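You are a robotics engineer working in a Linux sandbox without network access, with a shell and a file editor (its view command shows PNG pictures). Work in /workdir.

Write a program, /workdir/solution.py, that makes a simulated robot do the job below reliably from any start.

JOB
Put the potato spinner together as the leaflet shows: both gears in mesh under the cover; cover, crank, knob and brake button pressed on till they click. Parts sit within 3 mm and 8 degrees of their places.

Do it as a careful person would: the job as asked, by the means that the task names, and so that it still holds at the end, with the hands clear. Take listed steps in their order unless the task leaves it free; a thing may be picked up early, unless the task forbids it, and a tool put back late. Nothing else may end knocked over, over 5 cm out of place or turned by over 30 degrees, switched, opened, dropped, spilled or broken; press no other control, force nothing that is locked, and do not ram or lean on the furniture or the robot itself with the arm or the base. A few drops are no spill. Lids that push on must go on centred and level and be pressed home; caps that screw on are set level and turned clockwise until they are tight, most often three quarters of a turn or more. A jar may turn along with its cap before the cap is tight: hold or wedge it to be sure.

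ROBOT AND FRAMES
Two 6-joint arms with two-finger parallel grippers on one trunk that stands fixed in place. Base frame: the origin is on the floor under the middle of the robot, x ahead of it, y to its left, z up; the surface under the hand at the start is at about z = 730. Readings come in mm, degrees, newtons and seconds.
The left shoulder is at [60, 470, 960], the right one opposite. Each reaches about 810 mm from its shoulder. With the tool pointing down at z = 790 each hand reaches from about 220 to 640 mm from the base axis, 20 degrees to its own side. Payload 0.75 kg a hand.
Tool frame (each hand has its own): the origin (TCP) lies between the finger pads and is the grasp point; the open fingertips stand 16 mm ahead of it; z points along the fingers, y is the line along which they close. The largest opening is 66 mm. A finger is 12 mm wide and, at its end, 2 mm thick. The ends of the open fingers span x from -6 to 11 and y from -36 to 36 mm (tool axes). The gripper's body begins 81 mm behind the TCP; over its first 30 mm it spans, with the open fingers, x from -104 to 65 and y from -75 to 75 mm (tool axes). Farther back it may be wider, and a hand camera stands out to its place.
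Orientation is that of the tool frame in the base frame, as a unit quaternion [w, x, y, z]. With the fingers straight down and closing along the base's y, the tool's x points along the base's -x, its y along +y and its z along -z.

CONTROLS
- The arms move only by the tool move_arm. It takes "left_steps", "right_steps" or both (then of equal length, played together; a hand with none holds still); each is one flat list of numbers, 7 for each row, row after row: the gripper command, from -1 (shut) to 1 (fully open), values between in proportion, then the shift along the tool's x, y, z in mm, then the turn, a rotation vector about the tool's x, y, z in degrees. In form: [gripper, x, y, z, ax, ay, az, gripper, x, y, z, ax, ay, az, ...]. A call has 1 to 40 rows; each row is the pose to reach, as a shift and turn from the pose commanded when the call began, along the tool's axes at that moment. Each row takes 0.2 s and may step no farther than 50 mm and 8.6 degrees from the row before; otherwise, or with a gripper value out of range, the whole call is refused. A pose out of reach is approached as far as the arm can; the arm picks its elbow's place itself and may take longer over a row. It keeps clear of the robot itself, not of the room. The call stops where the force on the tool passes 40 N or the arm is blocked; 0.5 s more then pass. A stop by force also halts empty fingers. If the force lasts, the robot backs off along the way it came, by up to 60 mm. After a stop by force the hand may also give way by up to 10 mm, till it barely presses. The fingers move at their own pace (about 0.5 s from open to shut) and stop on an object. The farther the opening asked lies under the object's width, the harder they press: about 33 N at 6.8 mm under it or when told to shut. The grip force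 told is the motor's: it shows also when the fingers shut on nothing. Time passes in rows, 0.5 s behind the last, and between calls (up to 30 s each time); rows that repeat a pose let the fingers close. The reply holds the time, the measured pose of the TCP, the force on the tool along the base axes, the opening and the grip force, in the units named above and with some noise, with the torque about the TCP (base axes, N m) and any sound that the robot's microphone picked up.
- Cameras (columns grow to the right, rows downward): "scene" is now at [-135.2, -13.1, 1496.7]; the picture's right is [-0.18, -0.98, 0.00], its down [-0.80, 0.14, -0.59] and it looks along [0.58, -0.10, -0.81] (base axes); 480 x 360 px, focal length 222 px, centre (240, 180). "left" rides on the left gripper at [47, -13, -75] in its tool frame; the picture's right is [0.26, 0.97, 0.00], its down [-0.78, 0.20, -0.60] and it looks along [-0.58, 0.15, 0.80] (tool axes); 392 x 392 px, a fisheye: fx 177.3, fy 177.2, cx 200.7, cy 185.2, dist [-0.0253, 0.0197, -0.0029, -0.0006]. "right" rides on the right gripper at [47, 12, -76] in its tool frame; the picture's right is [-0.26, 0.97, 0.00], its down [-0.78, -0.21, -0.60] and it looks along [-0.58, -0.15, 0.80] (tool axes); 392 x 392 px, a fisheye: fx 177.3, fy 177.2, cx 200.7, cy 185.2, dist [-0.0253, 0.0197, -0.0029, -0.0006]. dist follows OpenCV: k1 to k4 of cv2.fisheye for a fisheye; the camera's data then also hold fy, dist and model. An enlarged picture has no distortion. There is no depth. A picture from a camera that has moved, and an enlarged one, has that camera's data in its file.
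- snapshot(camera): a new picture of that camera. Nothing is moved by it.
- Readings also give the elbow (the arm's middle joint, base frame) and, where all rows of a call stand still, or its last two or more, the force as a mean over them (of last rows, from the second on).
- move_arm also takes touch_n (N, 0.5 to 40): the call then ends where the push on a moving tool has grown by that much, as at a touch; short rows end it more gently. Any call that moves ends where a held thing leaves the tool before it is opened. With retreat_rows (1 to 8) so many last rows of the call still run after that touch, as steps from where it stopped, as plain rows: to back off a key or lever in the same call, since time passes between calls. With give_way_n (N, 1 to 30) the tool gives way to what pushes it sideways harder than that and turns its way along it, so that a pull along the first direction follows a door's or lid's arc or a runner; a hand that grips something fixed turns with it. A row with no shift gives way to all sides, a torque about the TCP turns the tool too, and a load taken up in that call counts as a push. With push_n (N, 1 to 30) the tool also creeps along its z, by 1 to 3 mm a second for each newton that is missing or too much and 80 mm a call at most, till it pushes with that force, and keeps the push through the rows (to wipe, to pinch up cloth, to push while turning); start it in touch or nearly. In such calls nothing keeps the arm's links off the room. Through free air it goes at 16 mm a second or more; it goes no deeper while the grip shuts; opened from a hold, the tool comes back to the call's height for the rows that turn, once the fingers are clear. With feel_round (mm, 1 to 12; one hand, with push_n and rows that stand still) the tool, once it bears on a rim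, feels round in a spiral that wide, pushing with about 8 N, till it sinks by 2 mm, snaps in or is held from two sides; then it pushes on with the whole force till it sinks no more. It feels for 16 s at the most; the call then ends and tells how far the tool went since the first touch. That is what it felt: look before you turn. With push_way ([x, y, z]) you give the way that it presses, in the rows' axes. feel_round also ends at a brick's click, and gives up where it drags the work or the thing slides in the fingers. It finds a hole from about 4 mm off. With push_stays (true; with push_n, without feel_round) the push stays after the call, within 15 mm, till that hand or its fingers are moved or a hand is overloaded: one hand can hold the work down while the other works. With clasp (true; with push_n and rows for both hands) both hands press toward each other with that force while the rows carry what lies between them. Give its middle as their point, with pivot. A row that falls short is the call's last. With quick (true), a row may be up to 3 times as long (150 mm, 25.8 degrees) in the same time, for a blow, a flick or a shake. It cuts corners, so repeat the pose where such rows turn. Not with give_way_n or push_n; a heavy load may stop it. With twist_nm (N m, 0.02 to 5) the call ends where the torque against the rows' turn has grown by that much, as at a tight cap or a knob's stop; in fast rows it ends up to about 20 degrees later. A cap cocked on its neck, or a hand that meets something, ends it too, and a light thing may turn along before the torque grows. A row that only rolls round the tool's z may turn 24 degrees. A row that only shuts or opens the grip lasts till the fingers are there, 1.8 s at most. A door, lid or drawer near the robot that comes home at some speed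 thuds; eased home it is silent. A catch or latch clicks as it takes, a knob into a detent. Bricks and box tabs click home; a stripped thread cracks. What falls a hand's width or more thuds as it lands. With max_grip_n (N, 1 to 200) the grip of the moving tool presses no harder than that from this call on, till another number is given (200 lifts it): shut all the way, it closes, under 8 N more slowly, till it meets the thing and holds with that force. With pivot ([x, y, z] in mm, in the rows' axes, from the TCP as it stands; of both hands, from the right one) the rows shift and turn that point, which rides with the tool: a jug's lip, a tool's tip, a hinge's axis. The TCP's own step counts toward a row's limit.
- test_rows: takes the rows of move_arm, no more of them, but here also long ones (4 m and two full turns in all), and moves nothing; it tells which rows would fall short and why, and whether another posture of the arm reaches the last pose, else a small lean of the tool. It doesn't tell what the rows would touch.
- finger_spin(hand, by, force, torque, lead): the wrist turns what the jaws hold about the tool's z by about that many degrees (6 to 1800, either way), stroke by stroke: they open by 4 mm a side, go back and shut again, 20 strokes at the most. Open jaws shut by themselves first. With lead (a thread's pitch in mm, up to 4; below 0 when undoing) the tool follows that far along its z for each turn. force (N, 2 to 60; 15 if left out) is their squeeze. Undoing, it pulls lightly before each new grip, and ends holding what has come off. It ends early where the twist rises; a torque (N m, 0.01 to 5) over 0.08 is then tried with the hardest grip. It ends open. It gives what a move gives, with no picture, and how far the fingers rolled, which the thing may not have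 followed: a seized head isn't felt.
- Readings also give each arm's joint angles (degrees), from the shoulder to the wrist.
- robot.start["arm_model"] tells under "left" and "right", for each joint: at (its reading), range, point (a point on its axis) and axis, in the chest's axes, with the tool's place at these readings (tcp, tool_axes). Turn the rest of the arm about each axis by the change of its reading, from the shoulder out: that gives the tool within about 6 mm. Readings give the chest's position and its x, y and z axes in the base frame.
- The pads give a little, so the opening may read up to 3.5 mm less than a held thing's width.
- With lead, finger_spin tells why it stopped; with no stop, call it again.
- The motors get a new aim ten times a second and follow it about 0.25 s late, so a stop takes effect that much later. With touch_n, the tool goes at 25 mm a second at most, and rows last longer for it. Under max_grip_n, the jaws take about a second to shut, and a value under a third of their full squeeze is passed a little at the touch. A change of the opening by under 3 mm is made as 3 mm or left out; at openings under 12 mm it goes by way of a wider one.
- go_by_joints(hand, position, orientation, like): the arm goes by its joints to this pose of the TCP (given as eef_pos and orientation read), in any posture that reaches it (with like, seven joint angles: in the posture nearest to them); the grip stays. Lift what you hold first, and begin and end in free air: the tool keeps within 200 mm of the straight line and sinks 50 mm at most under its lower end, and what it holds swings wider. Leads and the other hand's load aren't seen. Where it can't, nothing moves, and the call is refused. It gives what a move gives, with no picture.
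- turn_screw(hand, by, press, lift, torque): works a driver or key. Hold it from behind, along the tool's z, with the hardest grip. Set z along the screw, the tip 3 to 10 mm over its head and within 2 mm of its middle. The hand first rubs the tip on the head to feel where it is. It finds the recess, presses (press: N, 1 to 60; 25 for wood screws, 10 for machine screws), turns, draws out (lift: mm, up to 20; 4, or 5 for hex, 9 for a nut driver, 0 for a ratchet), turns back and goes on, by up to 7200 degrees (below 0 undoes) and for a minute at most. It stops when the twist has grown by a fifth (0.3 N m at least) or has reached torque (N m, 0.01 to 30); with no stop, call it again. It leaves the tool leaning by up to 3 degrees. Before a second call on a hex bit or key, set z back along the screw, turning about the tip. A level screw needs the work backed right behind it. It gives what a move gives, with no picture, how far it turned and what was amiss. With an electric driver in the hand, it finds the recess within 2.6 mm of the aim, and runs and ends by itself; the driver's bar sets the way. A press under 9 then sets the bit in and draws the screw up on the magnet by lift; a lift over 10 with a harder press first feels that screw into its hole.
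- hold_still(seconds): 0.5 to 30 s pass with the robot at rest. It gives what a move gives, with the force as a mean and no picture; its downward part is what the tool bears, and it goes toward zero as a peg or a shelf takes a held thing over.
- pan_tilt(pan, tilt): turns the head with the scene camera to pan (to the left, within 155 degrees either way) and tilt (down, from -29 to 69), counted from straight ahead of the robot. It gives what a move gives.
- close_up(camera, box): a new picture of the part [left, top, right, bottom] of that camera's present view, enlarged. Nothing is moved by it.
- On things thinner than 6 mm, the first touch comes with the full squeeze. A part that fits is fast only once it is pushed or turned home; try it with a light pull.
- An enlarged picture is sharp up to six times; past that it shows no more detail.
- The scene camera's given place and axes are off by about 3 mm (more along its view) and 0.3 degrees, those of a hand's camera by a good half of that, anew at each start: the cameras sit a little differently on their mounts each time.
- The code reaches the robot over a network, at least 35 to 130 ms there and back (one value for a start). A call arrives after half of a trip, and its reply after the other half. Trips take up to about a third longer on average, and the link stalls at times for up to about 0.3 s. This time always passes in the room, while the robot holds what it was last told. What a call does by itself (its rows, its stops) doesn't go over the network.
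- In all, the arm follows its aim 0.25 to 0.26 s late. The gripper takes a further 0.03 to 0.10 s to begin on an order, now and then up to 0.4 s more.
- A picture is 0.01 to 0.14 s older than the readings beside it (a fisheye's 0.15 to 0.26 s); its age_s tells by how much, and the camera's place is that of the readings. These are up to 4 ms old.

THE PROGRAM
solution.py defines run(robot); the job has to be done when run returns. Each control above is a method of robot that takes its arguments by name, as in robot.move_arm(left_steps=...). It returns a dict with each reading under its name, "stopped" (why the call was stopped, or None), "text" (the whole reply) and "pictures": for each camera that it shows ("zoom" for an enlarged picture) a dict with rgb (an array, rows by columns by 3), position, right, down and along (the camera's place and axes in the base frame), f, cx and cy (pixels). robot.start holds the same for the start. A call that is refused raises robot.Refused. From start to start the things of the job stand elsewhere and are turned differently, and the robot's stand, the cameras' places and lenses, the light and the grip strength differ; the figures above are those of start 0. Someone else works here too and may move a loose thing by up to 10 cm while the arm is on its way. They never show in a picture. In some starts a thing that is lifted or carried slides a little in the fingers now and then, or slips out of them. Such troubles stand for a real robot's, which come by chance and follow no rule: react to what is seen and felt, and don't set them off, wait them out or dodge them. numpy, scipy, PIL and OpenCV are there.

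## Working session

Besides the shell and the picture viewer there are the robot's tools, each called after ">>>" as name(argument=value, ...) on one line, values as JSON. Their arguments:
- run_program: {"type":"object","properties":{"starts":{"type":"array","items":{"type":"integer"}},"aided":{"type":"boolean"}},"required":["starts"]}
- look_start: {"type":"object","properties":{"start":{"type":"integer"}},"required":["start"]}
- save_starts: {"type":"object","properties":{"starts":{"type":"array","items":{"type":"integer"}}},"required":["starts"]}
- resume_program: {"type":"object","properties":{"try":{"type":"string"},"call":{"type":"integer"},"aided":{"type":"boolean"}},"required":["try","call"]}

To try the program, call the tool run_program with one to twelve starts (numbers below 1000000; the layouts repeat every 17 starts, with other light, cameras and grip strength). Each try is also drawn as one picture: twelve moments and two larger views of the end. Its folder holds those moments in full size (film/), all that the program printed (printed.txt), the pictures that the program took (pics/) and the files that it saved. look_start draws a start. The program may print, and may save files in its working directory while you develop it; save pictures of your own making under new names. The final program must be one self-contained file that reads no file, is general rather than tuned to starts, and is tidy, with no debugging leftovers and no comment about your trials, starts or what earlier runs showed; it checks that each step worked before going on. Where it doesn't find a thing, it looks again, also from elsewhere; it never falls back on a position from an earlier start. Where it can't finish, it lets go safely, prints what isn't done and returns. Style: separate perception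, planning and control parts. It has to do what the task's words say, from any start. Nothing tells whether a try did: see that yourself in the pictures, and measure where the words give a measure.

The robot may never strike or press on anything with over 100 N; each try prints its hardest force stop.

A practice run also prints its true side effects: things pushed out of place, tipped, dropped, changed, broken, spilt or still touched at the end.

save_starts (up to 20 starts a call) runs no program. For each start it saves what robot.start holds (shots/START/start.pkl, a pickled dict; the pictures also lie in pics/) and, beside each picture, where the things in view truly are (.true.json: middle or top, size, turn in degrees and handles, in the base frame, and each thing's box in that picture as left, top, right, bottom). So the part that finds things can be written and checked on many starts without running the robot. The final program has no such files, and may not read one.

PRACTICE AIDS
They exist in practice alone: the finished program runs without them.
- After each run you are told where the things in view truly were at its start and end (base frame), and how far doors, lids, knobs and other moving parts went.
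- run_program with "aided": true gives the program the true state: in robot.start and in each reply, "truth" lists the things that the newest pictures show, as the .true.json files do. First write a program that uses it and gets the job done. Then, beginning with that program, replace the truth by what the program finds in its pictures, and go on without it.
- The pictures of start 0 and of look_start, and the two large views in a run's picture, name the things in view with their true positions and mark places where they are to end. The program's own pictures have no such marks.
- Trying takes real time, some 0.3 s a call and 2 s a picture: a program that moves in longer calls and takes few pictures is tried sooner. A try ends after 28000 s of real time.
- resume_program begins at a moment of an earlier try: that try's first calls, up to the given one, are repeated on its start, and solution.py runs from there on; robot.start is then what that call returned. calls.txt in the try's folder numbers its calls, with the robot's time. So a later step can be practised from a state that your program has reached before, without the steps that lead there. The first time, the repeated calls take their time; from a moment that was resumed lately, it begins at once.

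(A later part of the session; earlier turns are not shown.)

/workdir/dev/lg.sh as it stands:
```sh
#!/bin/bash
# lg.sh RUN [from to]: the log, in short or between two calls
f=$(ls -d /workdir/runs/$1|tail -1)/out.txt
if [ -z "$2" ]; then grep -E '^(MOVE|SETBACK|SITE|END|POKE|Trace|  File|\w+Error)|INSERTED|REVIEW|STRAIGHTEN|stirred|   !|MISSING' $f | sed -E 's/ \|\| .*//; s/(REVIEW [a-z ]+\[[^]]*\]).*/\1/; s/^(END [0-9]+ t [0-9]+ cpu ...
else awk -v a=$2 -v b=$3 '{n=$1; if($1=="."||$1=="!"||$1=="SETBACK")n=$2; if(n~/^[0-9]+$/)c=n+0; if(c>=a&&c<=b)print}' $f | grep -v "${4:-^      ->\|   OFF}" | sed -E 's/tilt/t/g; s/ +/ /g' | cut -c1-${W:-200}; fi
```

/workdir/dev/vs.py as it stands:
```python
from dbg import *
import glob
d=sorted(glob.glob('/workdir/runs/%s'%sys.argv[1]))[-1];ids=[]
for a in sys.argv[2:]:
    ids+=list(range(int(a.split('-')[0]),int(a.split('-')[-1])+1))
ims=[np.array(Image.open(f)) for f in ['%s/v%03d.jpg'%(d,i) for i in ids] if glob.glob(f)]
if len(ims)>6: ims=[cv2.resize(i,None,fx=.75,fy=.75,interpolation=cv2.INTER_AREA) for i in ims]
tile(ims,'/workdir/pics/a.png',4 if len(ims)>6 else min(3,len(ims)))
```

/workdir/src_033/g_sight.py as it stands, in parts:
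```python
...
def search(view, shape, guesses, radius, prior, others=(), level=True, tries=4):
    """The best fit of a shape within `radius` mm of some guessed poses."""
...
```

View /workdir/pics/a.png

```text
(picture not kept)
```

```bash
cd /workdir; cat src/c_fit.py src/g_sight.py
```

```text
from b_shapes import *
import copy
# ============================================================================
# Perception: pictures, and fitting shapes to their edges
# ============================================================================


def tones_of(rgb):
    return cv2.GaussianBlur(np.sqrt(rgb.astype(np.float32) + 6) * 20, (0, 0), 0.7)


class View:
    """A picture with its camera's lens and pose."""

    def __init__(self, picture, frame=None):
        self.rgb = np.ascontiguousarray(picture["rgb"], np.uint8)
        self.focal = np.array([picture["f"], picture.get("fy", picture["f"])], float)
        self.centre = np.array([picture["cx"], picture["cy"]], float)
        self.distortion = picture.get("dist") if picture.get("model") == "fisheye" else None
        self.size = np.array(self.rgb.shape[1::-1])
        self.frame = camera_frame(picture) if frame is None else frame
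        self.tones, self.maps, self.blockers = tones_of(self.rgb), None, []

    @property
    def eye(self):
        return self.frame[:3, 3]

    def scale_at(self, point):
        """Pixels for each mm."""
        return self.focal[0] / length(point - self.eye)

    def shrunk(self, factor):
        small = copy.copy(self)
        small.size = np.round(self.size * factor).astype(int)
        small.focal, small.centre = self.focal * small.size / self.size, self.centre * small.size / self.size
        small.rgb = cv2.resize(self.rgb, tuple(small.size), interpolation=cv2.INTER_AREA)
        small.tones, small.maps = tones_of(small.rgb), None
        return small

    def _bend(self, angle):
        k = self.distortion
        return angle * (1 + angle ** 2 * (k[0] + angle ** 2 * (k[1] + angle ** 2 * (k[2] + angle ** 2 * k[3]))))

    def project(self, points):
        local = (np.asarray(points, float) - self.eye) @ self.frame[:3, :3]
        if self.distortion is None:
            flat = local[..., :2] / np.maximum(local[..., 2:], 1e-3)
        else:
            radius = np.linalg.norm(local[..., :2], axis=-1, keepdims=True) + 1e-9
            flat = local[..., :2] / radius * self._bend(np.minimum(np.arctan2(radius, local[..., 2:]), 1.5))
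        return flat * self.focal + self.centre - PIXEL_CENTRE

    def rays(self, pixels):
        flat = (np.asarray(pixels, float) + PIXEL_CENTRE - self.centre) / self.focal
        if self.distortion is None:
            depth = np.ones_like(flat[..., :1])
        else:
            radius = np.linalg.norm(flat, axis=-1, keepdims=True) + 1e-9
            angle = radius.copy()
            for _ in range(6):
                angle += radius - self._bend(np.minimum(angle, 1.5))
            flat, depth = flat / radius * np.sin(angle), np.cos(angle)
        return unit(np.concatenate([flat, depth], axis=-1)) @ self.frame[:3, :3].T

    def on_level(self, pixels, height):
        rays = self.rays(pixels)
        return self.eye + rays * (height - self.eye[2]) / np.minimum(rays[..., 2:], -1e-3)

    def shows(self, pixels, margin=3):
        inside = np.all((pixels > margin) & (pixels < self.size - 1 - margin), axis=-1)
        if self.distortion is not None:
            inside &= np.linalg.norm(pixels - self.centre, axis=-1) < self.focal[0] - margin
        return inside

    def hidden(self, points, things=()):
        """Which points lie behind the view's own blockers or behind these things, pairs of a shape and its pose."""
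        hidden = np.zeros(len(points), bool)
        for shape, frame in [*things, *self.blockers]:
            into = inverse(frame)
            hidden |= shape.hides(apply(into, self.eye), apply(into, points))
        return hidden

    def box_for(self, corners):
        """The box of pixels that spans two corners of the undistorted picture, whose focal length is 1."""
        box = corners.copy()
        for _ in range(30):
            grid = np.stack(np.meshgrid(*np.linspace(*box, 9).T), axis=-1).reshape(-1, 2)
            rays = self.rays(grid * self.focal + self.centre - PIXEL_CENTRE) @ self.frame[:3, :3]
            flat = rays[:, :2] / np.maximum(rays[:, 2:], 0.3)
            box += (corners - [flat.min(axis=0), flat.max(axis=0)]) / (1 + np.sum(np.abs(corners).max(axis=0) ** 2))
        return np.clip(box * self.focal + self.centre, 0, self.size)

    def sample(self, image, pixels):
        pixels = np.asarray(pixels, np.float32)
        return cv2.remap(image, pixels[..., 0], pixels[..., 1], cv2.INTER_LINEAR, borderMode=cv2.BORDER_REPLICATE)


PIXEL_CENTRE = 0.5


def camera_frame(picture):
    axes = np.column_stack([picture["right"], picture["down"], picture["along"]])
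    return pose(picture["position"], Rotation.from_matrix(axes).as_matrix())


class Contour:
    """The visible contour of a shape at a pose, as points with their normals in a view."""

    def __init__(self, view, shape, frame, others=(), spacing=3.0, most=700):
        eye = apply(inverse(frame), view.eye)
        points, tangents = shape.contour(eye, spacing / view.focal[0])
        keep = np.flatnonzero(view.shows(view.project(apply(frame, points))))
        keep = keep[::1 + len(keep) // (2 * most)]
        keep = keep[~shape.hides(eye, points[keep])]
        in_sight = ~view.hidden(apply(frame, points[keep]), others)
        keep, self.share = keep[in_sight], in_sight.sum() / max(1, len(keep))
        self.keep = keep  # dev
        self.view, self.points = view, points[keep]
        self.pixels = view.project(apply(frame, self.points))
        self.along = unit(view.project(apply(frame, self.points + 0.05 * tangents[keep])) - self.pixels)
        self.normals = np.c_[self.along[:, 1], -self.along[:, 0]]

    def find_edges(self, reach, kept=4):
        """Looks along each normal for the strongest steps in colour."""
        offsets = np.arange(-reach - 1, reach + 1.01, 0.5)
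        line = self.pixels[:, None] + offsets[None, :, None] * self.normals[:, None]
        profile = sum(self.view.sample(self.view.tones, line + side * self.along[:, None]) for side in (-1.2, 0, 1.2)) / 3
        slope = np.linalg.norm(profile[:, 2:] - profile[:, :-2], axis=2)
        before, middle, after = slope[:, :-2], slope[:, 1:-1], slope[:, 2:]
        peaks = np.where((middle >= before) & (middle > after), middle, 0)
        best = np.argsort(-peaks, axis=1)[:, :kept]
        before, middle, after, peaks = (np.take_along_axis(a, best, 1) for a in (before, middle, after, peaks))
        self.offsets = offsets[2:-2][best] + 0.25 * (before - after) / np.minimum(before - 2 * middle + after, -1e-6)
        self.strength = peaks ** 3 / (peaks ** 3 + FAINT_EDGE ** 3) * np.sqrt(peaks / (peaks.max(1, keepdims=True) + 1e-6))

    def moved(self, frame):
        """How far the points lie along their normals when the shape is at another pose."""
        return np.sum((self.view.project(apply(frame, self.points)) - self.pixels) * self.normals, axis=1)

    def match(self, frame, sigma):
        """For each point, its distance from the edges near it and how surely they are its own."""
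        misses = self.offsets - self.moved(frame)[:, None]
        odds = self.strength * np.exp(-0.5 * (misses / sigma) ** 2)
        total = odds.sum(axis=1)
        return (odds * misses).sum(axis=1) / (total + 1e-9), total / (total + 0.15)

    def gradient(self, frame):
        base = self.moved(frame)
        return np.column_stack([(self.moved(nudged(frame, step)) - base) * 100 for step in np.eye(6) / 100])


FAINT_EDGE = 4.0


def leeway(across, along, tilt, spin, axis=UP):
    """The information matrix of a pose that is known to so many mm and degrees about an axis."""
    on_axis = np.outer(axis, axis)
    matrix = np.zeros((6, 6))
    matrix[:3, :3] = (np.eye(3) - on_axis) / across ** 2 + on_axis / along ** 2
    matrix[3:, 3:] = (np.eye(3) - on_axis) / tilt ** 2 + on_axis / spin ** 2
    return matrix


class Fit:
    """The pose of a shape that best explains the edges in a view, starting from a guess."""

    def __init__(self, view, shape, guess, prior, others=(), reach=8.0, expected=None):
        self.view, self.frame, self.information = view, guess, prior
        self.score, self.count, self.share = 0.0, 0, 0.0
        expected = guess if expected is None else expected
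        stages = [reach / 2 ** k for k in range(4) if reach / 2 ** k > 3] + [3.0, 2.5]
        for stage in stages:
            contour = Contour(view, shape, self.frame, others)
            if len(contour.points) < 8:
                return
            contour.find_edges(np.ceil(stage))
            gradient = contour.gradient(self.frame)
            for sigma in np.geomspace(stage / 2, stage / 4, 5):
                miss, trust = contour.match(self.frame, sigma)
                weight = trust / (sigma ** 2 * max(1.0, len(trust) / 40))
                self.information = prior + gradient.T @ (gradient * weight[:, None])
                step = np.linalg.solve(self.information,
                                       gradient.T @ (weight * miss) + prior @ difference(expected, self.frame))
                self.frame = nudged(self.frame, step)
        self.score, self.count, self.share = float(trust.mean()), len(trust), contour.share


def edge_maps(view, directions=8):
    """For each direction of the normal, how surely each pixel lies on or next to such an edge."""
    if view.maps is None:
        dx, dy = (cv2.Sobel(view.tones, cv2.CV_32F, *order, scale=1 / 8) for order in ((1, 0), (0, 1)))
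        view.maps = []
        for angle in np.arange(directions) * np.pi / directions:
            across = np.linalg.norm(dx * np.cos(angle) + dy * np.sin(angle), axis=2)
            along = np.linalg.norm(dy * np.cos(angle) - dx * np.sin(angle), axis=2)
            slope = np.maximum(across - 1.5 * along, 0)
            sure = slope ** 2 / (slope ** 2 + FAINT_EDGE ** 2)
            view.maps.append(cv2.GaussianBlur(sure, (0, 0), 1.2) - 0.7 * cv2.GaussianBlur(sure, (0, 0), 6))
        view.maps = np.array(view.maps, np.float32)
    return view.maps


def edge_kinds(contour, maps):
    return np.round(np.arctan2(contour.normals[:, 1], contour.normals[:, 0]) / np.pi * len(maps)).astype(int) % len(maps)


def rate(view, shape, frame, guesses, others=()):
    """How well the contour that the shape has at one pose lies on edges at each of many poses near it."""
    contour, maps = Contour(view, shape, frame, others, 2.5, most=80), edge_maps(view)
    pixels = view.project(contour.points @ np.swapaxes(guesses[:, :3, :3], 1, 2) + guesses[:, None, :3, 3])
    columns, rows = np.moveaxis(np.clip(np.round(pixels).astype(int), 0, view.size - 1), -1, 0)
    return maps[edge_kinds(contour, maps), rows, columns].sum(axis=1) / max(1, len(contour.points))


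def slide(view, shape, frame, radius, others=(), spacing=4.0):
    """Slides the shape's contour over the picture. Returns the best score and the pixel shift that gives it."""
    contour = Contour(view, shape, frame, others, spacing, most=200)
    if len(contour.points) < 8:
        return 0.0, np.zeros(2)
    maps, radius = edge_maps(view), int(radius)
    padded = np.pad(maps, ((0, 0), (radius, radius), (radius, radius)))
    kinds = edge_kinds(contour, maps)
    total = np.zeros((2 * radius + 1, 2 * radius + 1), np.float32)
    for kind, (column, row) in zip(kinds, np.round(contour.pixels).astype(int)):
        total += padded[kind, row:row + 2 * radius + 1, column:column + 2 * radius + 1]
    row, column = np.unravel_index(total.argmax(), total.shape)
    return float(total.max() / len(kinds)), np.array([column - radius, row - radius], float)
from c_fit import *
from d_parts import *
from scipy.optimize import least_squares
import hooks as dev  # dev
# ============================================================================
# Perception: cameras, and finding the parts in their pictures
# ============================================================================


def slid(view, shape, frame, pixels, level):
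    """The pose moved by so many pixels, on its level or else at its distance."""
    middle = apply(frame, shape.middle)
    target = view.project(middle) + pixels
    moved = view.on_level(target, middle[2]) if level else view.eye + view.rays(target) * length(middle - view.eye)
    return shift(*(moved - middle)) @ frame


def search(view, shape, guesses, radius, prior, others=(), level=True, tries=4):
    """The best fit of a shape within `radius` mm of some guessed poses."""
    scale = view.scale_at(apply(guesses[0], shape.middle))
    factor = min(1.0, (26 + shape.radius / 3) / (shape.radius * scale))
    coarse = view.shrunk(factor)
    ranked = sorted(((*slide(coarse, shape, guess, radius * scale * factor + 1, others, 2.5), guess) for guess in guesses),
                    key=lambda entry: -entry[0])
    fits = []
    for _, pixels, guess in ranked[:tries]:
        guess = slid(coarse, shape, guess, pixels, level)
        rough = Fit(coarse, shape, guess, prior, others, reach=4).frame
        fits.append(Fit(view, shape, rough, prior, others, reach=max(4.0, 1.5 / factor), expected=guess))
    return max(fits, key=lambda fit: fit.score)


def search_in_grip(view, shape, tool, frame, prior, others):
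    """The best fit of a shape that may have slid and turned between the fingers."""
    scale = view.scale_at(apply(frame, shape.middle))
    factor = min(1.0, (26 + shape.radius / 3) / (shape.radius * scale))
    coarse, tip = view.shrunk(factor), tool @ shift(*FINGERTIP)
    slides = np.linspace(-14, 14, 2 * int(6 * scale * factor) + 5)
    guesses = np.array([tip @ shift(x, 0, z) @ turn(y=angle) @ inverse(tip) @ frame
                        for angle in range(-24, 25, 4) for x in slides for z in slides])
    merits, fits = rate(coarse, shape, frame, guesses, others), []
    for _ in range(4):
        guess = guesses[merits.argmax()]
        merits[np.linalg.norm(guesses[:, :3, 3] - guess[:3, 3], axis=1) + 30 * np.abs(guesses - guess)[:, :3, :3].max(axis=(1, 2)) < 5] = -1
        rough = Fit(coarse, shape, guess, prior, others, reach=4).frame
        fits.append(Fit(view, shape, rough, prior, others, reach=max(4.0, 1.5 / factor)))
    return max(fits, key=lambda fit: fit.score)


def keyed(view, part, frame, others):
    """Of the poses in which the part's teeth or spokes lie as they do in `frame`, the one that its key bears out."""
    if part.key is None:
        return frame
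    frames = [frame @ turn(z=wrap(angle, part.period)) for angle in range(0, part.period, part.pitch)]
    scores = []
    for other in frames:
        contour = Contour(view, part.key, other, [*others, (part.shape, other)], spacing=1.5)
        if len(contour.points) < 12:
            return frame
        contour.find_edges(3)
        scores.append(contour.match(other, max(0.7, 0.2 * view.scale_at(frame[:3, 3])))[1].mean())
    dev.note('      key', np.round(scores, 2))  # dev
    scores[0] += 0.03
    return frames[int(np.argmax(scores))]


class Camera:
    doubt = 0.6

    def __init__(self, robot, name):
        self.robot, self.name = robot, name
        self.lens = View(robot.start["pictures"][name])

    def view(self, picture):
        view = View(picture)
        view.blockers = [PLATFORM_BLOCK]
        return view

    def aimed(self):
        return self.lens

    def snapshot(self):
        self.lens = self.view(self.robot.snapshot(camera=self.name)["pictures"][self.name])
        return self.lens

    def close_up(self, points, margin):
        """A picture of these points and of `margin` mm round them, as much enlarged as they allow."""
        lens = self.aimed()
        local = apply(inverse(lens.frame), points)
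        depth = np.maximum(local[:, 2:], 1.0)
        low, high = ((local[:, :2] - margin) / depth).min(axis=0), ((local[:, :2] + margin) / depth).max(axis=0)
        share = max(np.max((high - low) * lens.focal / lens.size), 1 / 6)
        box = lens.box_for((low + high) / 2 + np.outer([-0.5, 0.5], lens.size / lens.focal * share))
        if share > 0.8 or np.any(box[1] - box[0] < 12):
            return self.snapshot()
        return self.view(self.robot.close_up(camera=self.name, box=box.ravel().tolist())["pictures"]["zoom"])


class HandCamera(Camera):
    """Also learns, from things that it sees standing on the table, how far its arm's joints and its own mount are off."""

    SPREAD = np.array([1.5, 1.0, 1.0, 2.5, 2.0, 2.0, 1.5, 1.5, 1.5, 0.2, 0.2, 0.2])
    UNEXPLAINED = np.diag(np.square([0.8, 0.8, 0.8, 0.25, 0.25, 0.25]))

    def __init__(self, robot, arm):
        super().__init__(robot, arm.side)
        self.arm, self.given = arm, inverse(arm.reading) @ self.lens.frame
        self.errors, self.anchors, self.sightings = np.zeros(12), [], []

    def mounted(self, errors):
        return nudged(self.given, errors[6:])

    @property
    def frame(self):
        return self.arm.tool @ self.mounted(self.errors)

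    @property
    def doubt(self):
        """About how many degrees the camera may still be off."""
        return 0.6 + 3.0 / (1 + len(self.sightings)) ** 2

    def view(self, picture):
        view = View(picture, self.frame @ inverse(self.arm.reading @ self.given) @ camera_frame(picture))
        view.blockers = [(finger_shape(self.arm.gap, 2.0), self.arm.tool)]
        return view

    def aimed(self):
        self.lens.frame = self.frame
        return self.lens

    def learn(self, fit, anchor, spread):
        """Takes in the fit of a thing that stands within `spread` mm of the pose `anchor`. Returns the world's correction."""
        known = [index for index, (other, _) in enumerate(self.anchors) if other is anchor]
        if not known:
            self.anchors.append((anchor, spread))
        before = self.frame
        weight = np.linalg.cholesky(np.linalg.inv(np.linalg.inv(fit.information) + self.UNEXPLAINED)).T
        self.sightings.append((known[0] if known else len(self.anchors) - 1, self.arm.joints, inverse(before) @ fit.frame, weight))
        start = np.r_[self.errors, np.zeros(3 * len(self.anchors))]
        self.errors = least_squares(self._misfit, start, x_scale=1.0, max_nfev=12).x[:12]
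        self.arm.offsets = self.errors[:6]
        return self.frame @ inverse(before)

    def _misfit(self, unknowns):
        errors, moves = unknowns[:12], unknowns[12:].reshape(-1, 3)
        index, joints, seen, weights = map(np.array, zip(*self.sightings))
        found = self.arm.linkage.tool(joints + errors[:6]) @ self.mounted(errors) @ seen
        anchors, spreads = map(np.array, zip(*self.anchors))
        expected = Rotation.from_rotvec(np.radians(moves[index, 2:] * UP)).as_matrix() @ anchors[index, :3, :3]
        turned = np.degrees(Rotation.from_matrix(found[:, :3, :3] @ np.swapaxes(expected, 1, 2)).as_rotvec())
        miss = np.einsum("nij,nj->ni", weights, np.c_[found[:, :3, 3] - anchors[index, :3, 3] - moves[index] * [1, 1, 0], turned])
        miss /= (1 + np.sum(miss ** 2, axis=1, keepdims=True) / 60) ** 0.25
        return np.r_[miss.ravel(), errors / self.SPREAD, (moves[:, :2] / spreads[:, None]).ravel(), moves[:, 2] / 90]
```

```bash
cd /workdir; dev/lg.sh 033_start111 | head -40; echo; dev/lg.sh 033_start105 | head -50
```

```text
SITE [420. 10.] 0.0
MOVE crank right final w26 0.0 [ 345.5 -124.7 749. ] t [0. 0.] yaw -104.6 > [ 340. -172.4 749. ] t [-0. -0.] yaw 90.0
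MOVE knob left stop w34 4.7 [353.3 44.6 755.2] t [5. 0.7] yaw -169.5 > [323.1 26.8 753.9] t [4.7 8.6] yaw 56.9
MOVE knob left final w27 0.0 [318.2 34. 754.7] t [ 3.5 -2. ] yaw 149.9 > [410.8 202.4 754.7] t [ 2. -3.5] yaw 120.0
MOVE bowl left final w3 0.1 [409.9 57.7 820.7] t [ 5.9 -0.3] yaw 90.2 > [418.5 100.3 817.9] t [-0. -6.] yaw -0.0
MOVE basket left final w23 0.3 [542.2 292.5 804.1] t [6.3 7.5] yaw -130.6 > [421.6 9.2 814.1] t [ 7. -7.] yaw 135.0
 INSERTED basket [ 0.3 -0.4 0.2 0.1 0.1 -0.2]
 REVIEW basket [ 0. 0. 1. -0.1 -0.1 -0. ]
MOVE lid right final w11 2.0 [ 527.8 -131.5 764.2] t [10.2 0.1] yaw 179.3 > [365. 4.2 850.1] t [0. 9.9] yaw -90.1
 INSERTED lid [ 0.7 1.2 -1.8 -0. 0.3 -0.8]
 REVIEW lid [ 0. 0. -1.1 0.6 -0. 0. ]
MOVE small gear right final w33 1.1 [ 310.1 -331.8 749.6] t [ 0.8 -19.5] yaw -87.0 > [405.1 6.9 849.6] t [19. 4.8] yaw 14.2
SETBACK 431 the small gear is not where it was
MOVE small gear right final w33 3.0 [ 309.5 -418.1 747.6] t [ 1.2 -19.6] yaw -86.4 > [406.8 7.2 849.7] t [19. 4.9] yaw 14.4
 INSERTED small gear [ 1.8 0.8 3. 0.1 -0.5 -0.3]
 REVIEW small gear [ 1. -1.8 3.3 0.3 -0.3 0.2]
MOVE large gear left final w20 1.4 [317.2 165.1 760.7] t [-10. -16.9] yaw 58.5 > [454.4 11. 861.3] t [ 4.8 -19. ] yaw 104.3
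 stirred [-1.3 -1.2 -5.4 -0.5 -0.5 0.4] [ 7. -7. -1.]
 INSERTED large gear [ 2.9 -0.1 1.3 0.7 0.1 -0.3]
 REVIEW large gear [ 0. 0.1 1.1 -0.1 0.7 -0.2]
MOVE cover left final w53 1.3 [352. 323.8 751.7] t [-16.8 -10.5] yaw -148.4 > [421.6 3.9 850.6] t [19.6 -0.4] yaw -1.2
 INSERTED cover [ 1.2 -0.7 1.8 -0.6 -0.8 0.4]
 REVIEW cover [-0.3 0.3 0.5 0.1 0.2 2.5]
POKE cover left 0.6152617917205041
 ! 678 l [448. 1. 872.] F [ 4. -4. 25.] heard: snap
MOVE crank right final w26 2.6 [ 344. -175.4 749.1] t [-7.3 27.7] yaw 104.8 > [465.3 0.4 873.3] t [28. 5.9] yaw 12.0
 INSERTED crank [ 1.8 0.6 2. 0.4 0.2 -0.1]
 REVIEW crank [ 0.9 -1.1 1.8 0.7 -0.4 -0.3]
POKE crank left 0.8526573453990474
 ! 789 l [473. 1. 889.] F [ 0. 0. 21.] heard: snap
MOVE knob left final w27 6.6 [408.6 209.8 750.6] t [ 19.9 -34.4] yaw -59.9 > [514.6 6.2 902.4] t [ 17.6 -32.4] yaw 118.5
 INSERTED knob [ 2.4 0.1 0.5 -0.4 -0.6 0.1]
 REVIEW knob [ 0.6 -0.2 1.4 -0.3 2. 0. ]
POKE knob left 2.1265774232563186
 ! 900 l [515. -1. 918.] F [ 1. 4. 17.] heard: snap
STRAIGHTEN left -1.1 lid [418, 2] y-3 t0 z816 | crank [485, -2] y-4 t2 z852
MOVE brake button right final w24 0.2 [ 360. -270.8 757.5] t [-0.1 -0.1] yaw -150.1 > [400.1 -51.3 856. ] t [-0. -0.] yaw 11.9
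 INSERTED brake button [ 1. 0.4 3.3 0.1 -1.1 -0.1]
 REVIEW brake button [ 0.7 -0.2 3. 0.1 -0.5 0. ]
POKE brake button right 0.10424723383478103

SITE [340. 40.] 70.0
MOVE small gear right final w33 0.3 [ 252.9 -102.6 751.6] t [-10.3 -0.3] yaw 1.5 > [ 294.9 -164.6 748.1] t [ 2.6 -9.6] yaw 105.0
MOVE large gear left final w20 0.1 [269.8 91.4 758.9] t [-0.3 -0.1] yaw 0.8 > [385.8 253.7 757.5] t [ 0. -0.] yaw 120.0
MOVE crank right final w26 0.0 [ 321.9 -101.6 750. ] t [-0.1 -0.1] yaw 109.6 > [ 422.4 -285. 749. ] t [ 0. -0.] yaw 180.0
MOVE bowl left final w3 0.1 [365.9 122.9 819.4] t [ 5.8 -0.7] yaw -97.0 > [255.7 72.3 817.9] t [ 5.6 -2. ] yaw -110.0
MOVE basket left final w23 0.0 [485.8 380.4 803.1] t [-0.3 0.5] yaw -146.2 > [342.1 41.3 813. ] t [0. 0.] yaw -110.0
 INSERTED basket [ 0.1 -1. 0.2 0.7 0.1 -0.3]
 REVIEW basket [ 0. 0. 1.9 -0.9 -0.1 -0. ]
MOVE lid right final w11 0.4 [473.3 -89.3 763.3] t [-0.1 0.1] yaw -5.9 > [327.4 -9.2 849. ] t [ 0. -0.] yaw 159.7
 INSERTED lid [ 0.5 1.3 -1.5 0. -1.1 -0.2]
 REVIEW lid [ 0. 0. -1.3 -0.2 -0.1 -0. ]
MOVE small gear right final w33 1.1 [ 295. -164.7 748.1] t [ 7. -7.] yaw 135.0 > [353.7 48.6 850.1] t [5.6 8.2] yaw -124.0
 INSERTED small gear [0.2 0.7 3. 0.3 0. 0.6]
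 REVIEW small gear [-1.3 -1.9 2.4 -0.7 0.1 0.9]
MOVE large gear left final w20 0.0 [386. 255. 757.5] t [ 0. -0.] yaw 150.2 > [366.8 92.7 859.7] t [-0. -0.] yaw 10.9
 INSERTED large gear [ 0.5 -0.4 1.6 -0.2 -0.1 0.5]
 REVIEW large gear [ 0.3 0.3 1.3 -0.4 0.3 0.3]
MOVE cover left stop w28 5.7 [235.2 301.9 763.3] t [-18.7 2.3] yaw 173.2 > [375.3 332. 763.6] t [-13.9 -13.9] yaw -135.0
MOVE cover left final w53 0.0 [422.1 278.4 751. ] t [ 0. -0.] yaw 135.0 > [346. 48.2 850. ] t [-0. -0.] yaw 69.9
 INSERTED cover [ 0. -0.6 1.8 0.6 -0.4 0.6]
 REVIEW cover [-0.5 -0.3 1.2 -0.5 0.2 0.5]
POKE cover left 0.002442759781452203
 ! 674 l [353. 66. 869.] F [ 3. -3. 21.] heard: snap
MOVE crank right final w26 3.5 [ 422.8 -285.5 750.6] t [-19. 5.] yaw -14.7 > [358.9 88.5 874.8] t [11.4 16. ] yaw -125.4
SETBACK 705 the fingers do not get round the crank
MOVE crank right stop w26 6.2 [ 420.3 -284.3 750.2] t [ 9.7 -2.8] yaw 164.8 > [ 410.4 -212.7 750.1] t [ 2.6 -9.6] yaw 105.0
MOVE crank right final w26 2.6 [ 414.5 -214.9 750.6] t [-20.4 20.2] yaw -44.7 > [369.8 88.3 874.4] t [ 2.3 28.6] yaw -94.6
 INSERTED crank [ 0.7 0.3 3.4 0. -0.4 0.3]
 REVIEW crank [ 0.1 -0.3 2.2 0. -0.3 0.5]
POKE crank left 0.002224038262654335
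 ! 852 l [362. 89. 886.] F [-2. 2. 20.] heard: snap
MOVE knob right final w27 6.5 [ 313.4 -232.9 754.7] t [22.6 -3.2] yaw 171.7 > [366.7 129.5 898.4] t [44.9 21. ] yaw 25.1
 INSERTED knob [ 1.7 0.9 1.1 0.4 -0.5 0.3]
 REVIEW knob [ 0.2 0.1 0.8 -1.1 1.2 -0. ]
POKE knob left 1.2373111236189844e-05
 ! 968 l [376. 130. 915.] F [ 2. 5. 15.] heard: snap
STRAIGHTEN left -0.8 lid [348, 48] y70 t0 z816 | crank [372, 111] y68 t2 z852
MOVE brake button left final w24 0.3 [302.7 243.8 758.2] t [-9.4 -2.8] yaw 15.5 > [398.2 13.2 856.3] t [ 6.3 -7.7] yaw 129.1
 INSERTED brake button [ 0.1 -1.4 2.5 0.6 0.9 0.2]
 REVIEW brake button [-0.6 0.5 2.7 0.2 0.2 0. ]
POKE brake button left 0.21528348923031773
 ! 1074 l [399. 10. 870.] F [ 1. -2. 11.] heard: snap
END 1085 t 1356 cpu 75
```

View /workdir/runs/033_start111/film.png

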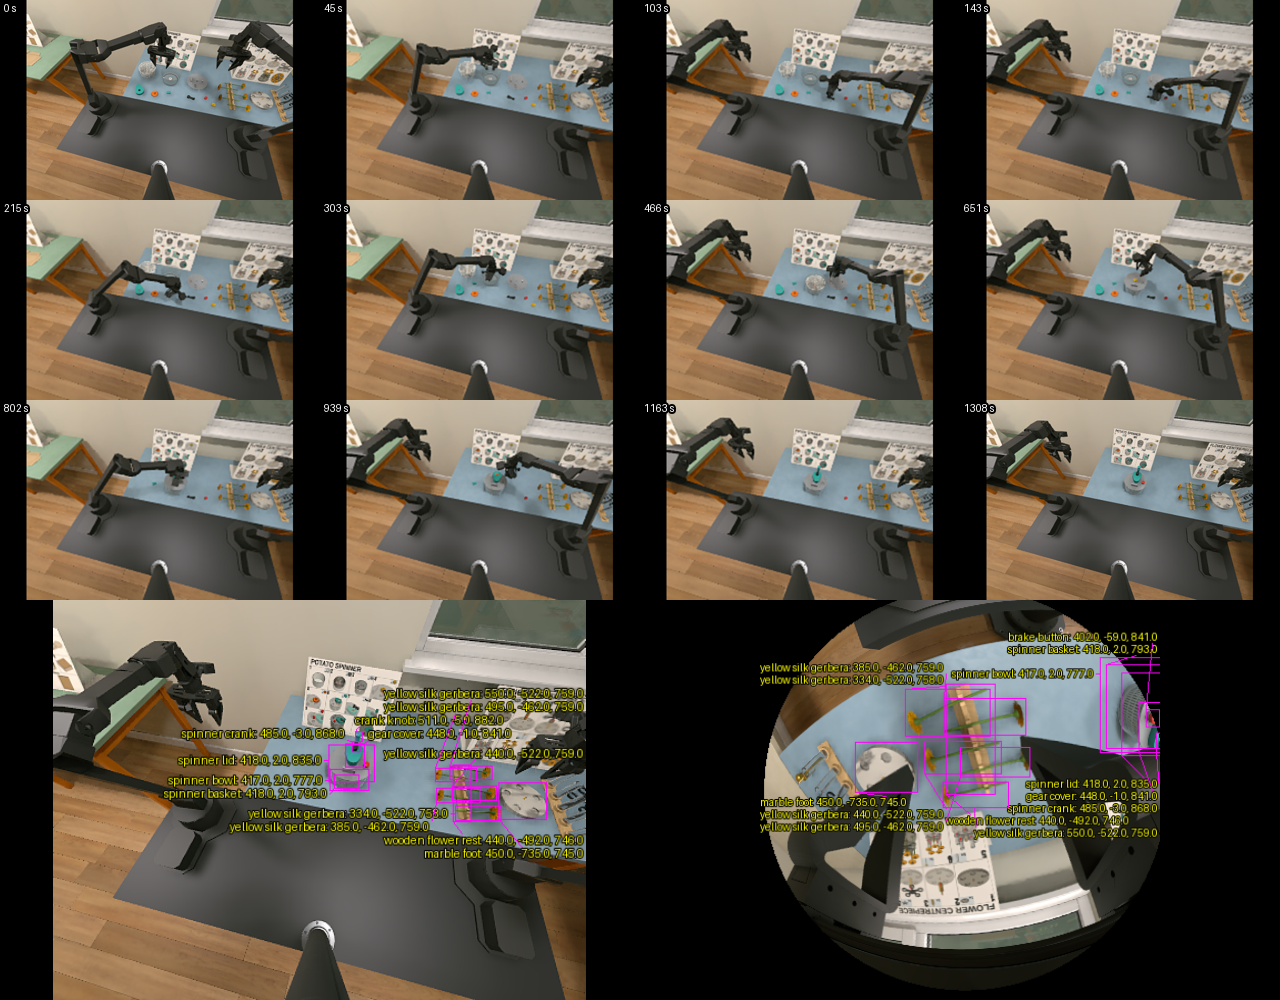

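```bash
cd /workdir; cat > dev/t40.py <<'E'
import sys,glob,re
for f in sorted(glob.glob('/workdir/runs/03[13]_*/out.txt')):
    out=[]
    for l in open(f):
        if ('REVIEW' in l or l.startswith('END')) and '| cover' in l and 'lid [' in l:
            lid=re.search(r'lid \[(-?\d+), (-?\d+)\] y(-?\d+)',l);c=re.search(r'\| cover \[(-?\d+), (-?\d+)\] y(-?\d+) t(\d+) z(\d+)',l)
            g=re.search(r'large gear \[(-?\d+), (-?\d+)\] y(-?\d+) t(\d+) z(\d+)',l)
            m=re.search(r'REVIEW ([a-z ]+) \[(.*?)\]',l)
            out.append('%s:%d%s'%(m[1][:2] if m else 'END',(int(c[3])-int(lid[3])+180)%360-180,'(%s)'%m[2].split()[5] if m and m[1]=='cover' else '')+(' gt%s'%g[4] if not m else ''))
        m=re.search(r'INSERTED cover \[(.*?)\]',l)
        if m:out.append('ins %s'%m[1].split()[5])
    print(f.split('/')[-2],*out)
E
python dev/t40.py; W=170 dev/lg.sh 033_start111 625 690
```

```text
031_start15 ins 0.1 co:0(0.8) cr:0 kn:1 br:0 END:0 gt2
031_start16 ins 0.2 co:0(0.4) cr:1 kn:1 br:2 END:2 gt2
031_start19 ins -0.6 co:1(1.2) cr:4 kn:4 br:3 END:3 gt2
031_start23 ins -0.1 co:-1(-0.3) cr:-1 kn:-1 br:0 END:0 gt2
031_start24 ins 0. co:-1(-0.8) cr:-1 kn:-1 br:-1 END:-1 gt2
031_start25 ins -0.1 co:-1(-1.2) cr:-3 kn:-3 br:-3 END:-3 gt2
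031_start26 ins 0.5 co:0(0.5) cr:1 kn:1 br:2 END:2 gt2
031_start27 ins -0. co:0(0.2) cr:0 kn:1 br:1 END:1 gt2
031_start29 ins 0. co:0(0.2) cr:3 kn:3 br:3 END:3 gt2
031_start3 ins -0.4 co:3(2.2) cr:3 kn:3 br:3 END:3 gt2
031_start38 ins 0.5 co:0(-0.2) cr:0 cr:0 cr:0 cr:0 cr:0 END:0 gt0
031_start39 ins 0.2 co:0(-0.2) cr:-2 cr:-2 kn:-2 kn:-1 br:-2 br:-2 END:-2 gt2
033_start102 ins -0.1 co:0(1.) cr:1 kn:0 br:1 END:1 gt2
033_start103 ins -0.1 co:0(-0.4) cr:0 kn:0 br:0 END:0 gt2
033_start104 ins 0.7 co:2(1.7) cr:3 kn:3 br:3 END:3 gt2
033_start105 ins 0.6 co:0(0.5) cr:0 kn:0 br:1 END:1 gt2
033_start106 ins 0.3 co:1(0.4) cr:0 kn:-1 br:-1 END:-1 gt2
033_start107 ins 0.1 co:-3(-3.1) cr:-3 kn:-2 br:-2 END:-2 gt2
033_start108 ins -0.1 co:1(1.) cr:1 kn:1 br:2 END:1 gt2
033_start109 ins -0.7 co:-1(-1.) cr:-1 kn:-1 br:-1 END:-1 gt2
033_start110 ins -0.3 co:-2(-1.7) cr:-4 kn:-4 br:-4 END:-4 gt2
033_start111 ins 0.4 co:2(2.5) cr:5 kn:5 br:5 END:5 gt2
033_start112 ins -0.4 co:0(0.2) cr:0 kn:0 br:1 END:1 gt2
033_start113 ins -0. co:1(0.2) cr:1 kn:0 END:1 gt4
626 l sight lid v98 score 0.71 n 174 share 0.28 [424.4 4.4 827.3] t [ 0.3 -0.3] yaw -1.9 d [ 0.3 0.7 -0.2 0. 0.1 -0.4]
627 l held cover v99 score 0.79 n 302 [469.7 3.2 852.3] t [-0.3 0.9] yaw -1.0 d [ 0.5 -0.1 -0.5 -0.8 0.1 0.2] gap 57.1
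 . 627 [ 0.7 -0.4 -24.9 0.9 0.3 -0.8] F [-2. 3. 2.] b -2
 . 628 [ 1.3 -1.3 -19. 0.1 -0.2 -0.6] F [-7. 12. -1.] b -4
 . 629 [ 0.8 -0.7 -18.2 -0. -0.2 -0.4] F [-8. 12. -0.] b -4
 . 630 [ 0.4 0. -16.9 -0. -0.2 -0.4] F [-6. 11. -1.] b -5
 . 631 [ 0.2 0.1 -15. -0. -0.2 -0.4] F [-6. 9. 1.] b -3
 . 632 [ -0.3 1.4 -14.3 0.2 -0.1 -0.2] F [-1. 1. 1.] b -3
 . 633 [ -0.8 2.5 -13. 0.5 0. 0.1] F [ 2. -3. 3.] b -1
 . 634 [ 0.4 0.5 -7.7 0.1 -0.1 0.1] F [ 3. -6. 1.] b -3
 . 635 [ 0.8 -0.4 -4.8 0. -0.1 0.2] F [ 3. -5. 2.] b -2
 . 636 [ 0.6 -0.1 -4.7 0.1 -0.1 0.2] F [-4. 5. 1.] b -3
 . 637 [ 0.6 -0.6 -2.2 -0.1 -0.2 0.2] F [-6. 10. 2.] b -2
 . 638 [-0.1 -0.2 -2.1 0. -0.1 0.1] F [-7. 11. 4.] b 0
 . 639 [-0.4 0.4 -2.1 0.2 0. 0.1] F [-6. 9. 5.] b 2
 . 640 [-0.4 0.5 -1.8 0.5 0.1 -0.2] F [-2. 0. 7.] b 3
 . 641 [-0.2 0.1 -1.5 0.5 0.2 -0.2] F [-2. -1. 11.] b 8
642 l held cover v100 score 0.78 n 296 [471.7 2.1 829.2] t [-0.8 0.6] yaw -1.4 d [ 0.2 0.2 0.3 -0.1 -0.6 0.2] gap 57.1
 INSERTED cover [ 1.2 -0.7 1.8 -0.6 -0.8 0.4]
652 l sight lid v101 score 0.68 n 688 share 0.98 [425.2 3.3 828.9] t [ 0.1 -0.2] yaw -2.4 d [ 0.6 -0.9 1.3 -0. -0.1 -0.6]
653 l sight cover v102 score 0.81 n 421 share 0.93 [470.8 1.7 829.3] t [ 0.1 -0.1] yaw 0.2 d [-0.3 0.3 0.5 0.1 0.2 2.5]
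 REVIEW cover [-0.3 0.3 0.5 0.1 0.2 2.5] bowl [417, 2] y-108 t0 z730 | basket [418, 2] y176 t0 z740 | lid [419, 1] y-3 t0 z816 | small gear [418, 2] y89 t0 z832 | large g
656 LOOK v103 t 836 cpu 61
POKE cover left 0.6152617917205041
659 l sight lid v104 score 0.77 n 435 share 0.98 [426.3 3.8 827.7] t [0.3 0.5] yaw -2.7 d [ 1. 0.4 -1.3 -0.5 0.3 -0.4]
 . 667 [ 0.2 -1.4 -5.3 0.3 -0.1 -0.1] F [ 2. -4. 2.] b -2
 . 668 [ 0.2 -1.4 -4.9 0.3 -0.1 -0.1] F [-2. 2. 1.] b -3
 . 669 [-0.5 -0.6 -4. 0.4 -0.1 -0.1] F [-0. 1. 3.] b -0
 . 670 [-0.6 0.3 -3.9 0.3 0.3 0.1] F [-5. 6. 4.] b 0
 . 671 [-0.7 0.5 -3.9 0.5 0.4 0.1] F [0. 0. 7.] b 4
 . 672 [-0.6 1.2 -3.7 0.6 0.4 0.1] F [-1. 1. 11.] b 7
 . 673 [-0.4 1.3 -3.2 0.7 0.5 0.1] F [ 1. -1. 14.] b 11
 . 674 [-0.3 1.1 -3.3 0.6 0.5 0.2] F [ 3. -3. 16.] b 12
 . 675 [-0.2 0.9 -3.2 0.3 0.2 0.1] F [-3. 4. 16.] b 13
 . 676 [-0.3 0.8 -3.2 0.4 0.1 0. ] F [-2. 3. 19.] b 15
 . 677 [-0.5 0.8 -3.4 0.4 0.1 0. ] F [ 1. -1. 23.] b 20
 ! 678 l [448. 1. 872.] F [ 4. -4. 25.] heard: snap
 . 678 [-0.4 0.7 -2.9 0.4 0. 0. ] F [ 4. -4. 25.] b 22
== checkpoint 685 cover ['cover']
```

```bash
cd /workdir; dev/lg.sh 033_start107 | sed -n '/POKE cover/,$p'; grep SETBACK runs/033_start107/out.txt | sed -E 's/.*(SETBACK [0-9]+).*(lid [^|]*).*(crank \[[^|]*).*/\1 \2 \3/'; grep SETBACK runs/033_start112/out.txt | sed -E 's/.*(SETBACK [0-9]+).*(lid [^|]*).*(crank \[[^|]*).*/\1 \2 \3/'; grep -B3 "SETBACK.*lid is not" runs/033_start107/out.txt | cut -c1-150;  grep -B6 "SETBACK" runs/033_start109/out.txt runs/033_start113/out.txt -m1 -h| cut -c1-170
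```

```text
POKE cover right 0.51321940950193
 ! 816 r [449. -20. 873.] F [ 4. 4. 21.] heard: snap
MOVE crank left final w26 3.6 [443.1 206.3 750.6] t [ 7.5 -27.6] yaw 105.3 > [448.1 -40.7 874.8] t [ 6.3 -27.9] yaw 102.7
 ! 864 l [445. 201. 827.] F [ 0. -0. 1.] stopped in row 4 (left hand): the held thing left the tool; the commanded pose is now the measured one
SETBACK 864 the crank has fallen out of the fingers
MOVE crank left final w26 2.9 [460.5 217.9 749.1] t [ -8.8 -27.3] yaw -107.8 > [440.9 -37.4 872.4] t [ 7.2 -27.7] yaw -75.4
 INSERTED crank [ 1.1 -1.2 1.9 0.1 0.2 0. ]
 REVIEW crank [-0.2 -0. 1.8 0.3 -1.2 -0.9]
POKE crank right 0.5115165954386196
 ! 961 r [450. -44. 889.] F [ 1. 1. 22.] heard: snap
MOVE knob right final w27 5.3 [ 511. -246.4 754.8] t [ -1.1 -23.3] yaw 86.9 > [452. -99.3 897.4] t [-23.1 43.9] yaw 117.7
 INSERTED knob [ 1.1 1. 1.1 0.9 -0.1 -0.1]
 REVIEW knob [-1. 0.3 4.7 1.2 -0.5 -0. ]
POKE knob right 0.13958103087563578
 ! 1065 r [450. -87. 917.] F [ 0. -8. 17.] heard: snap
STRAIGHTEN right -7.1 lid [439, 3] y-81 t0 z816 | crank [447, -64] y-87 t2 z852
STRAIGHTEN right -1.8 lid [439, 3] y-81 t0 z816 | crank [449, -64] y-84 t2 z852
MOVE brake button right final w24 0.7 [ 500. -167.5 757.7] t [-4.3 8.8] yaw 120.1 > [375.7 3.3 855.9] t [9.2 3.8] yaw 22.8
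 ! 1153 r [380. 3. 856.] F [ 2. 6. 10.] heard: snap
 INSERTED brake button [ 1.1 0.9 1.4 -0.1 -0.2 0.4]
 REVIEW brake button [ 0.4 0.2 1.9 -0.6 -0.4 0. ]
END 1168 t 1452 cpu 90
SETBACK 133 lid [654, -156] y-90 t0 z730  crank [502, -49] y-151 t0 z730 
SETBACK 221 lid [654, -156] y-90 t0 z730  crank [385, -24] y-20 t0 z730 
SETBACK 450 lid [654, -156] y-90 t0 z730  crank [449, 176] y-91 t0 z730 
SETBACK 472 lid [654, -156] y-90 t0 z730  crank [449, 176] y-91 t0 z730 
SETBACK 864 lid [438, 0] y-81 t0 z816  crank [445, 194] y-123 t0 z730 
SETBACK 24 lid [540, -123] y93 t0 z730  crank [438, 92] y-71 t0 z730 
SETBACK 749 lid [382, 16] y130 t0 z816  crank [395, 277] y-5 t0 z730 
441 r sight lid v71 score 0.45 n 661 share 0.95 [ 652.8 -156.9  742.6] tilt [-0.6  0.3] yaw -90.8 d [-6.8  0.2 -0.4 -0.3 -0.6 -0.9]
      -> [ 653.2 -157.2  742.6] tilt [-0.6  0.2] yaw -90.8 err [-0.2 -0.1 -0.3 -0.4 -0.2  1.1 -1.2 -0.3  2.4 -0.  -0.1  0. ]
450 r sight lid v72 score 0.26 n 457 share 0.68 [ 665.4 -156.   741.2] tilt [0.5 1.1] yaw -89.3 d [12.2  1.1 -1.5 -0.9  1.1  1.5]
SETBACK 450 the lid is not where it was || bowl [442, 6] y-143 t0 z730 | basket [442, 5] y-91 t0 z741 | lid [654, -156] y-90 t0 z730 | small gear [414
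--
462 r sight lid v76 score 0.50 n 654 share 0.96 [ 654.2 -157.1  741.4] tilt [-1.4  0.2] yaw -90.6 d [-5.6  0.1 -1.6 -0.2 -1.4 -0.7]
      -> [ 654.4 -157.3  741.5] tilt [-1.3  0.2] yaw -90.6 err [-0.2 -0.  -0.4 -0.3 -0.1  1.1 -1.4 -0.3  2.3 -0.1 -0.   0. ]
472 r sight lid v77 score 0.25 n 463 share 0.68 [ 665.2 -157.4  740.8] tilt [0.2 0.5] yaw -87.3 d [10.8 -0.  -0.7 -0.3  1.6  3.3]
SETBACK 472 the lid is not where it was || bowl [442, 6] y-143 t0 z730 | basket [442, 5] y-91 t0 z741 | lid [654, -156] y-90 t0 z730 | small gear [414
354 r sight lid v64 score 0.70 n 387 share 0.95 [ 541.7 -171.4  742.3] tilt [0.4 0.1] yaw -166.8 d [-0.2  0.6 -0.1  0.2  0.   0. ]
      -> [ 541.7 -171.5  742.4] tilt [0.4 0.1] yaw -166.8 err [ 0.4 -0.6  0.9  1.1 -2.4  2.5  0.8  0.7 -1.   0.1 -0.   0. ]
   down [-0.3  0.   0.1  0.1  0.  -0.2] [ 7.  5. -1.]
   gap 51.4
377 r held lid v65 score 0.70 n 371 [ 540.4 -172.3  769.1] tilt [-0.   0.1] yaw -166.7 d [-0.   0.5  0.8  0.2 -0.5  0.4] gap 51.4
379 r held lid v66 score 0.68 n 373 [395.   26.  911.8] tilt [-1.1 -0.6] yaw -119.6 d [-1.1 -0.8 -0.3 -0.   0.1 -0.1] gap 51.4
SETBACK 379 the lid sits askew in the fingers || bowl [391, 26] y-172 t0 z730 | basket [391, 25] y-30 t0 z741 | lid [396, 25] y-121 t1 z897 | small gear [569, 219] y133 t
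--
166 l sight bowl v39 score 0.70 n 397 share 0.72 [474.5  69.3 729.7] tilt [ 0.5 -0.4] yaw 8.5 d [-0.9  0.7 -0.3  0.6  0.2  0. ]
      -> [474.5  69.3 729.8] tilt [ 0.4 -0.4] yaw 8.6 err [ 0.5  0.5 -0.2 -1.6 -0.8 -4.1  0.1 -1.5 -0.  -0.   0.  -0. ]
   down [-0.3  0.3  0.2  0.4  0.1 -0.1] [ 3. -4.  1.]
   gap 2.5
182 l held bowl v40 score 0.72 n 339 [469.1  71.3 746.6] tilt [2.9 0. ] yaw 98.6 d [-3.7  2.1 -1.2 -0.4  1.9  0. ] gap 2.5
184 l held bowl v41 score 0.41 n 346 [356.7  87.6 776.2] tilt [-0.1  0.6] yaw 10.0 d [ 0.3  3.2 -0.3  0.8  1.7 -0. ] gap 3.4
SETBACK 184 the bowl has slipped in the fingers || bowl [352, 92] y-178 t7 z739 | basket [515, 314] y-133 t0 z730 | lid [473, -141] y-92 t0 z730 | small gear [321, -181] 
```

```bash
cd /workdir; grep -H "fallen out" runs/0{29,30,31,33}_*/out.txt | cut -d'|' -f1 | cut -c6-; W=150 dev/lg.sh 033_start107 122 134; W=150 dev/lg.sh 033_start107 208 222;  W=150 dev/lg.sh 033_start107 850 865; W=150 dev/lg.sh 033_start112 735 750; cd dev;  python vs.py 033_start107 70-72 76-80
```

```text
030_start8/out.txt:SETBACK 610 the cover has fallen out of the fingers 
031_start38/out.txt:SETBACK 275 the lid has fallen out of the fingers 
031_start38/out.txt:SETBACK 643 the crank has fallen out of the fingers 
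033_start107/out.txt:SETBACK 133 the crank has fallen out of the fingers 
033_start107/out.txt:SETBACK 221 the crank has fallen out of the fingers 
033_start107/out.txt:SETBACK 864 the crank has fallen out of the fingers 
033_start112/out.txt:SETBACK 749 the crank has fallen out of the fingers 
132 r held crank v36 score 0.78 n 442 [508.8 -56.9 759.1] t [ 0.4 -0.9] yaw -151.7 d [-1.7 0.7 0.3 0.6 0.5 1.5] gap 24.7
 ! 133 r [495. -62. 797.] F [ 3. 2. -0.] stopped in row 6 (right hand): the held thing left the tool; the commanded pose is now the measured one
SETBACK 133 the crank has fallen out of the fingers || bowl [596, 103] y-89 t0 z730 | basket [615, 367] y-10 t0 z730 | lid [654, -156] y-90 t0 z730 | 
220 l held crank v45 score 0.79 n 452 [399. -52. 751.2] t [0.1 0.3] yaw -57.1 d [-2.3 -0.5 0.6 0. 0.5 1.6] gap 24.8
 ! 221 l [398. -41. 872.] F [-7. 10. -0.] stopped in row 7 (left hand): the held thing left the tool; the commanded pose is now the measured one
SETBACK 221 the crank has fallen out of the fingers || bowl [596, 103] y-89 t0 z730 | basket [615, 367] y-10 t0 z730 | lid [654, -156] y-90 t0 z730 | 
863 l held crank v128 score 0.82 n 321 [446.7 199.1 750.2] t [-0.5 0.3] yaw -91.3 d [ 0.6 -0.2 0.1 -0.3 -0.3 -0.7] gap 24.8
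 ! 864 l [445. 201. 827.] F [ 0. -0. 1.] stopped in row 4 (left hand): the held thing left the tool; the commanded pose is now the measured one
SETBACK 864 the crank has fallen out of the fingers || bowl [438, 2] y-138 t0 z730 | basket [439, 1] y-70 t0 z741 | lid [438, 0] y-81 t0 z816 | small 
748 l held crank v113 score 0.72 n 476 [427.2 285.4 754.7] t [-0.4 0.3] yaw -0.7 d [ 0.3 0.4 0.4 -0.2 0.3 -0.8] gap 24.3
 ! 749 l [420. 276. 832.] F [-0. 0. 0.] stopped in row 6 (left hand): the held thing left the tool; the commanded pose is now the measured one
SETBACK 749 the crank has fallen out of the fingers || bowl [381, 17] y-18 t0 z730 | basket [382, 16] y39 t0 z741 | lid [382, 16] y130 t0 z816 | small
```

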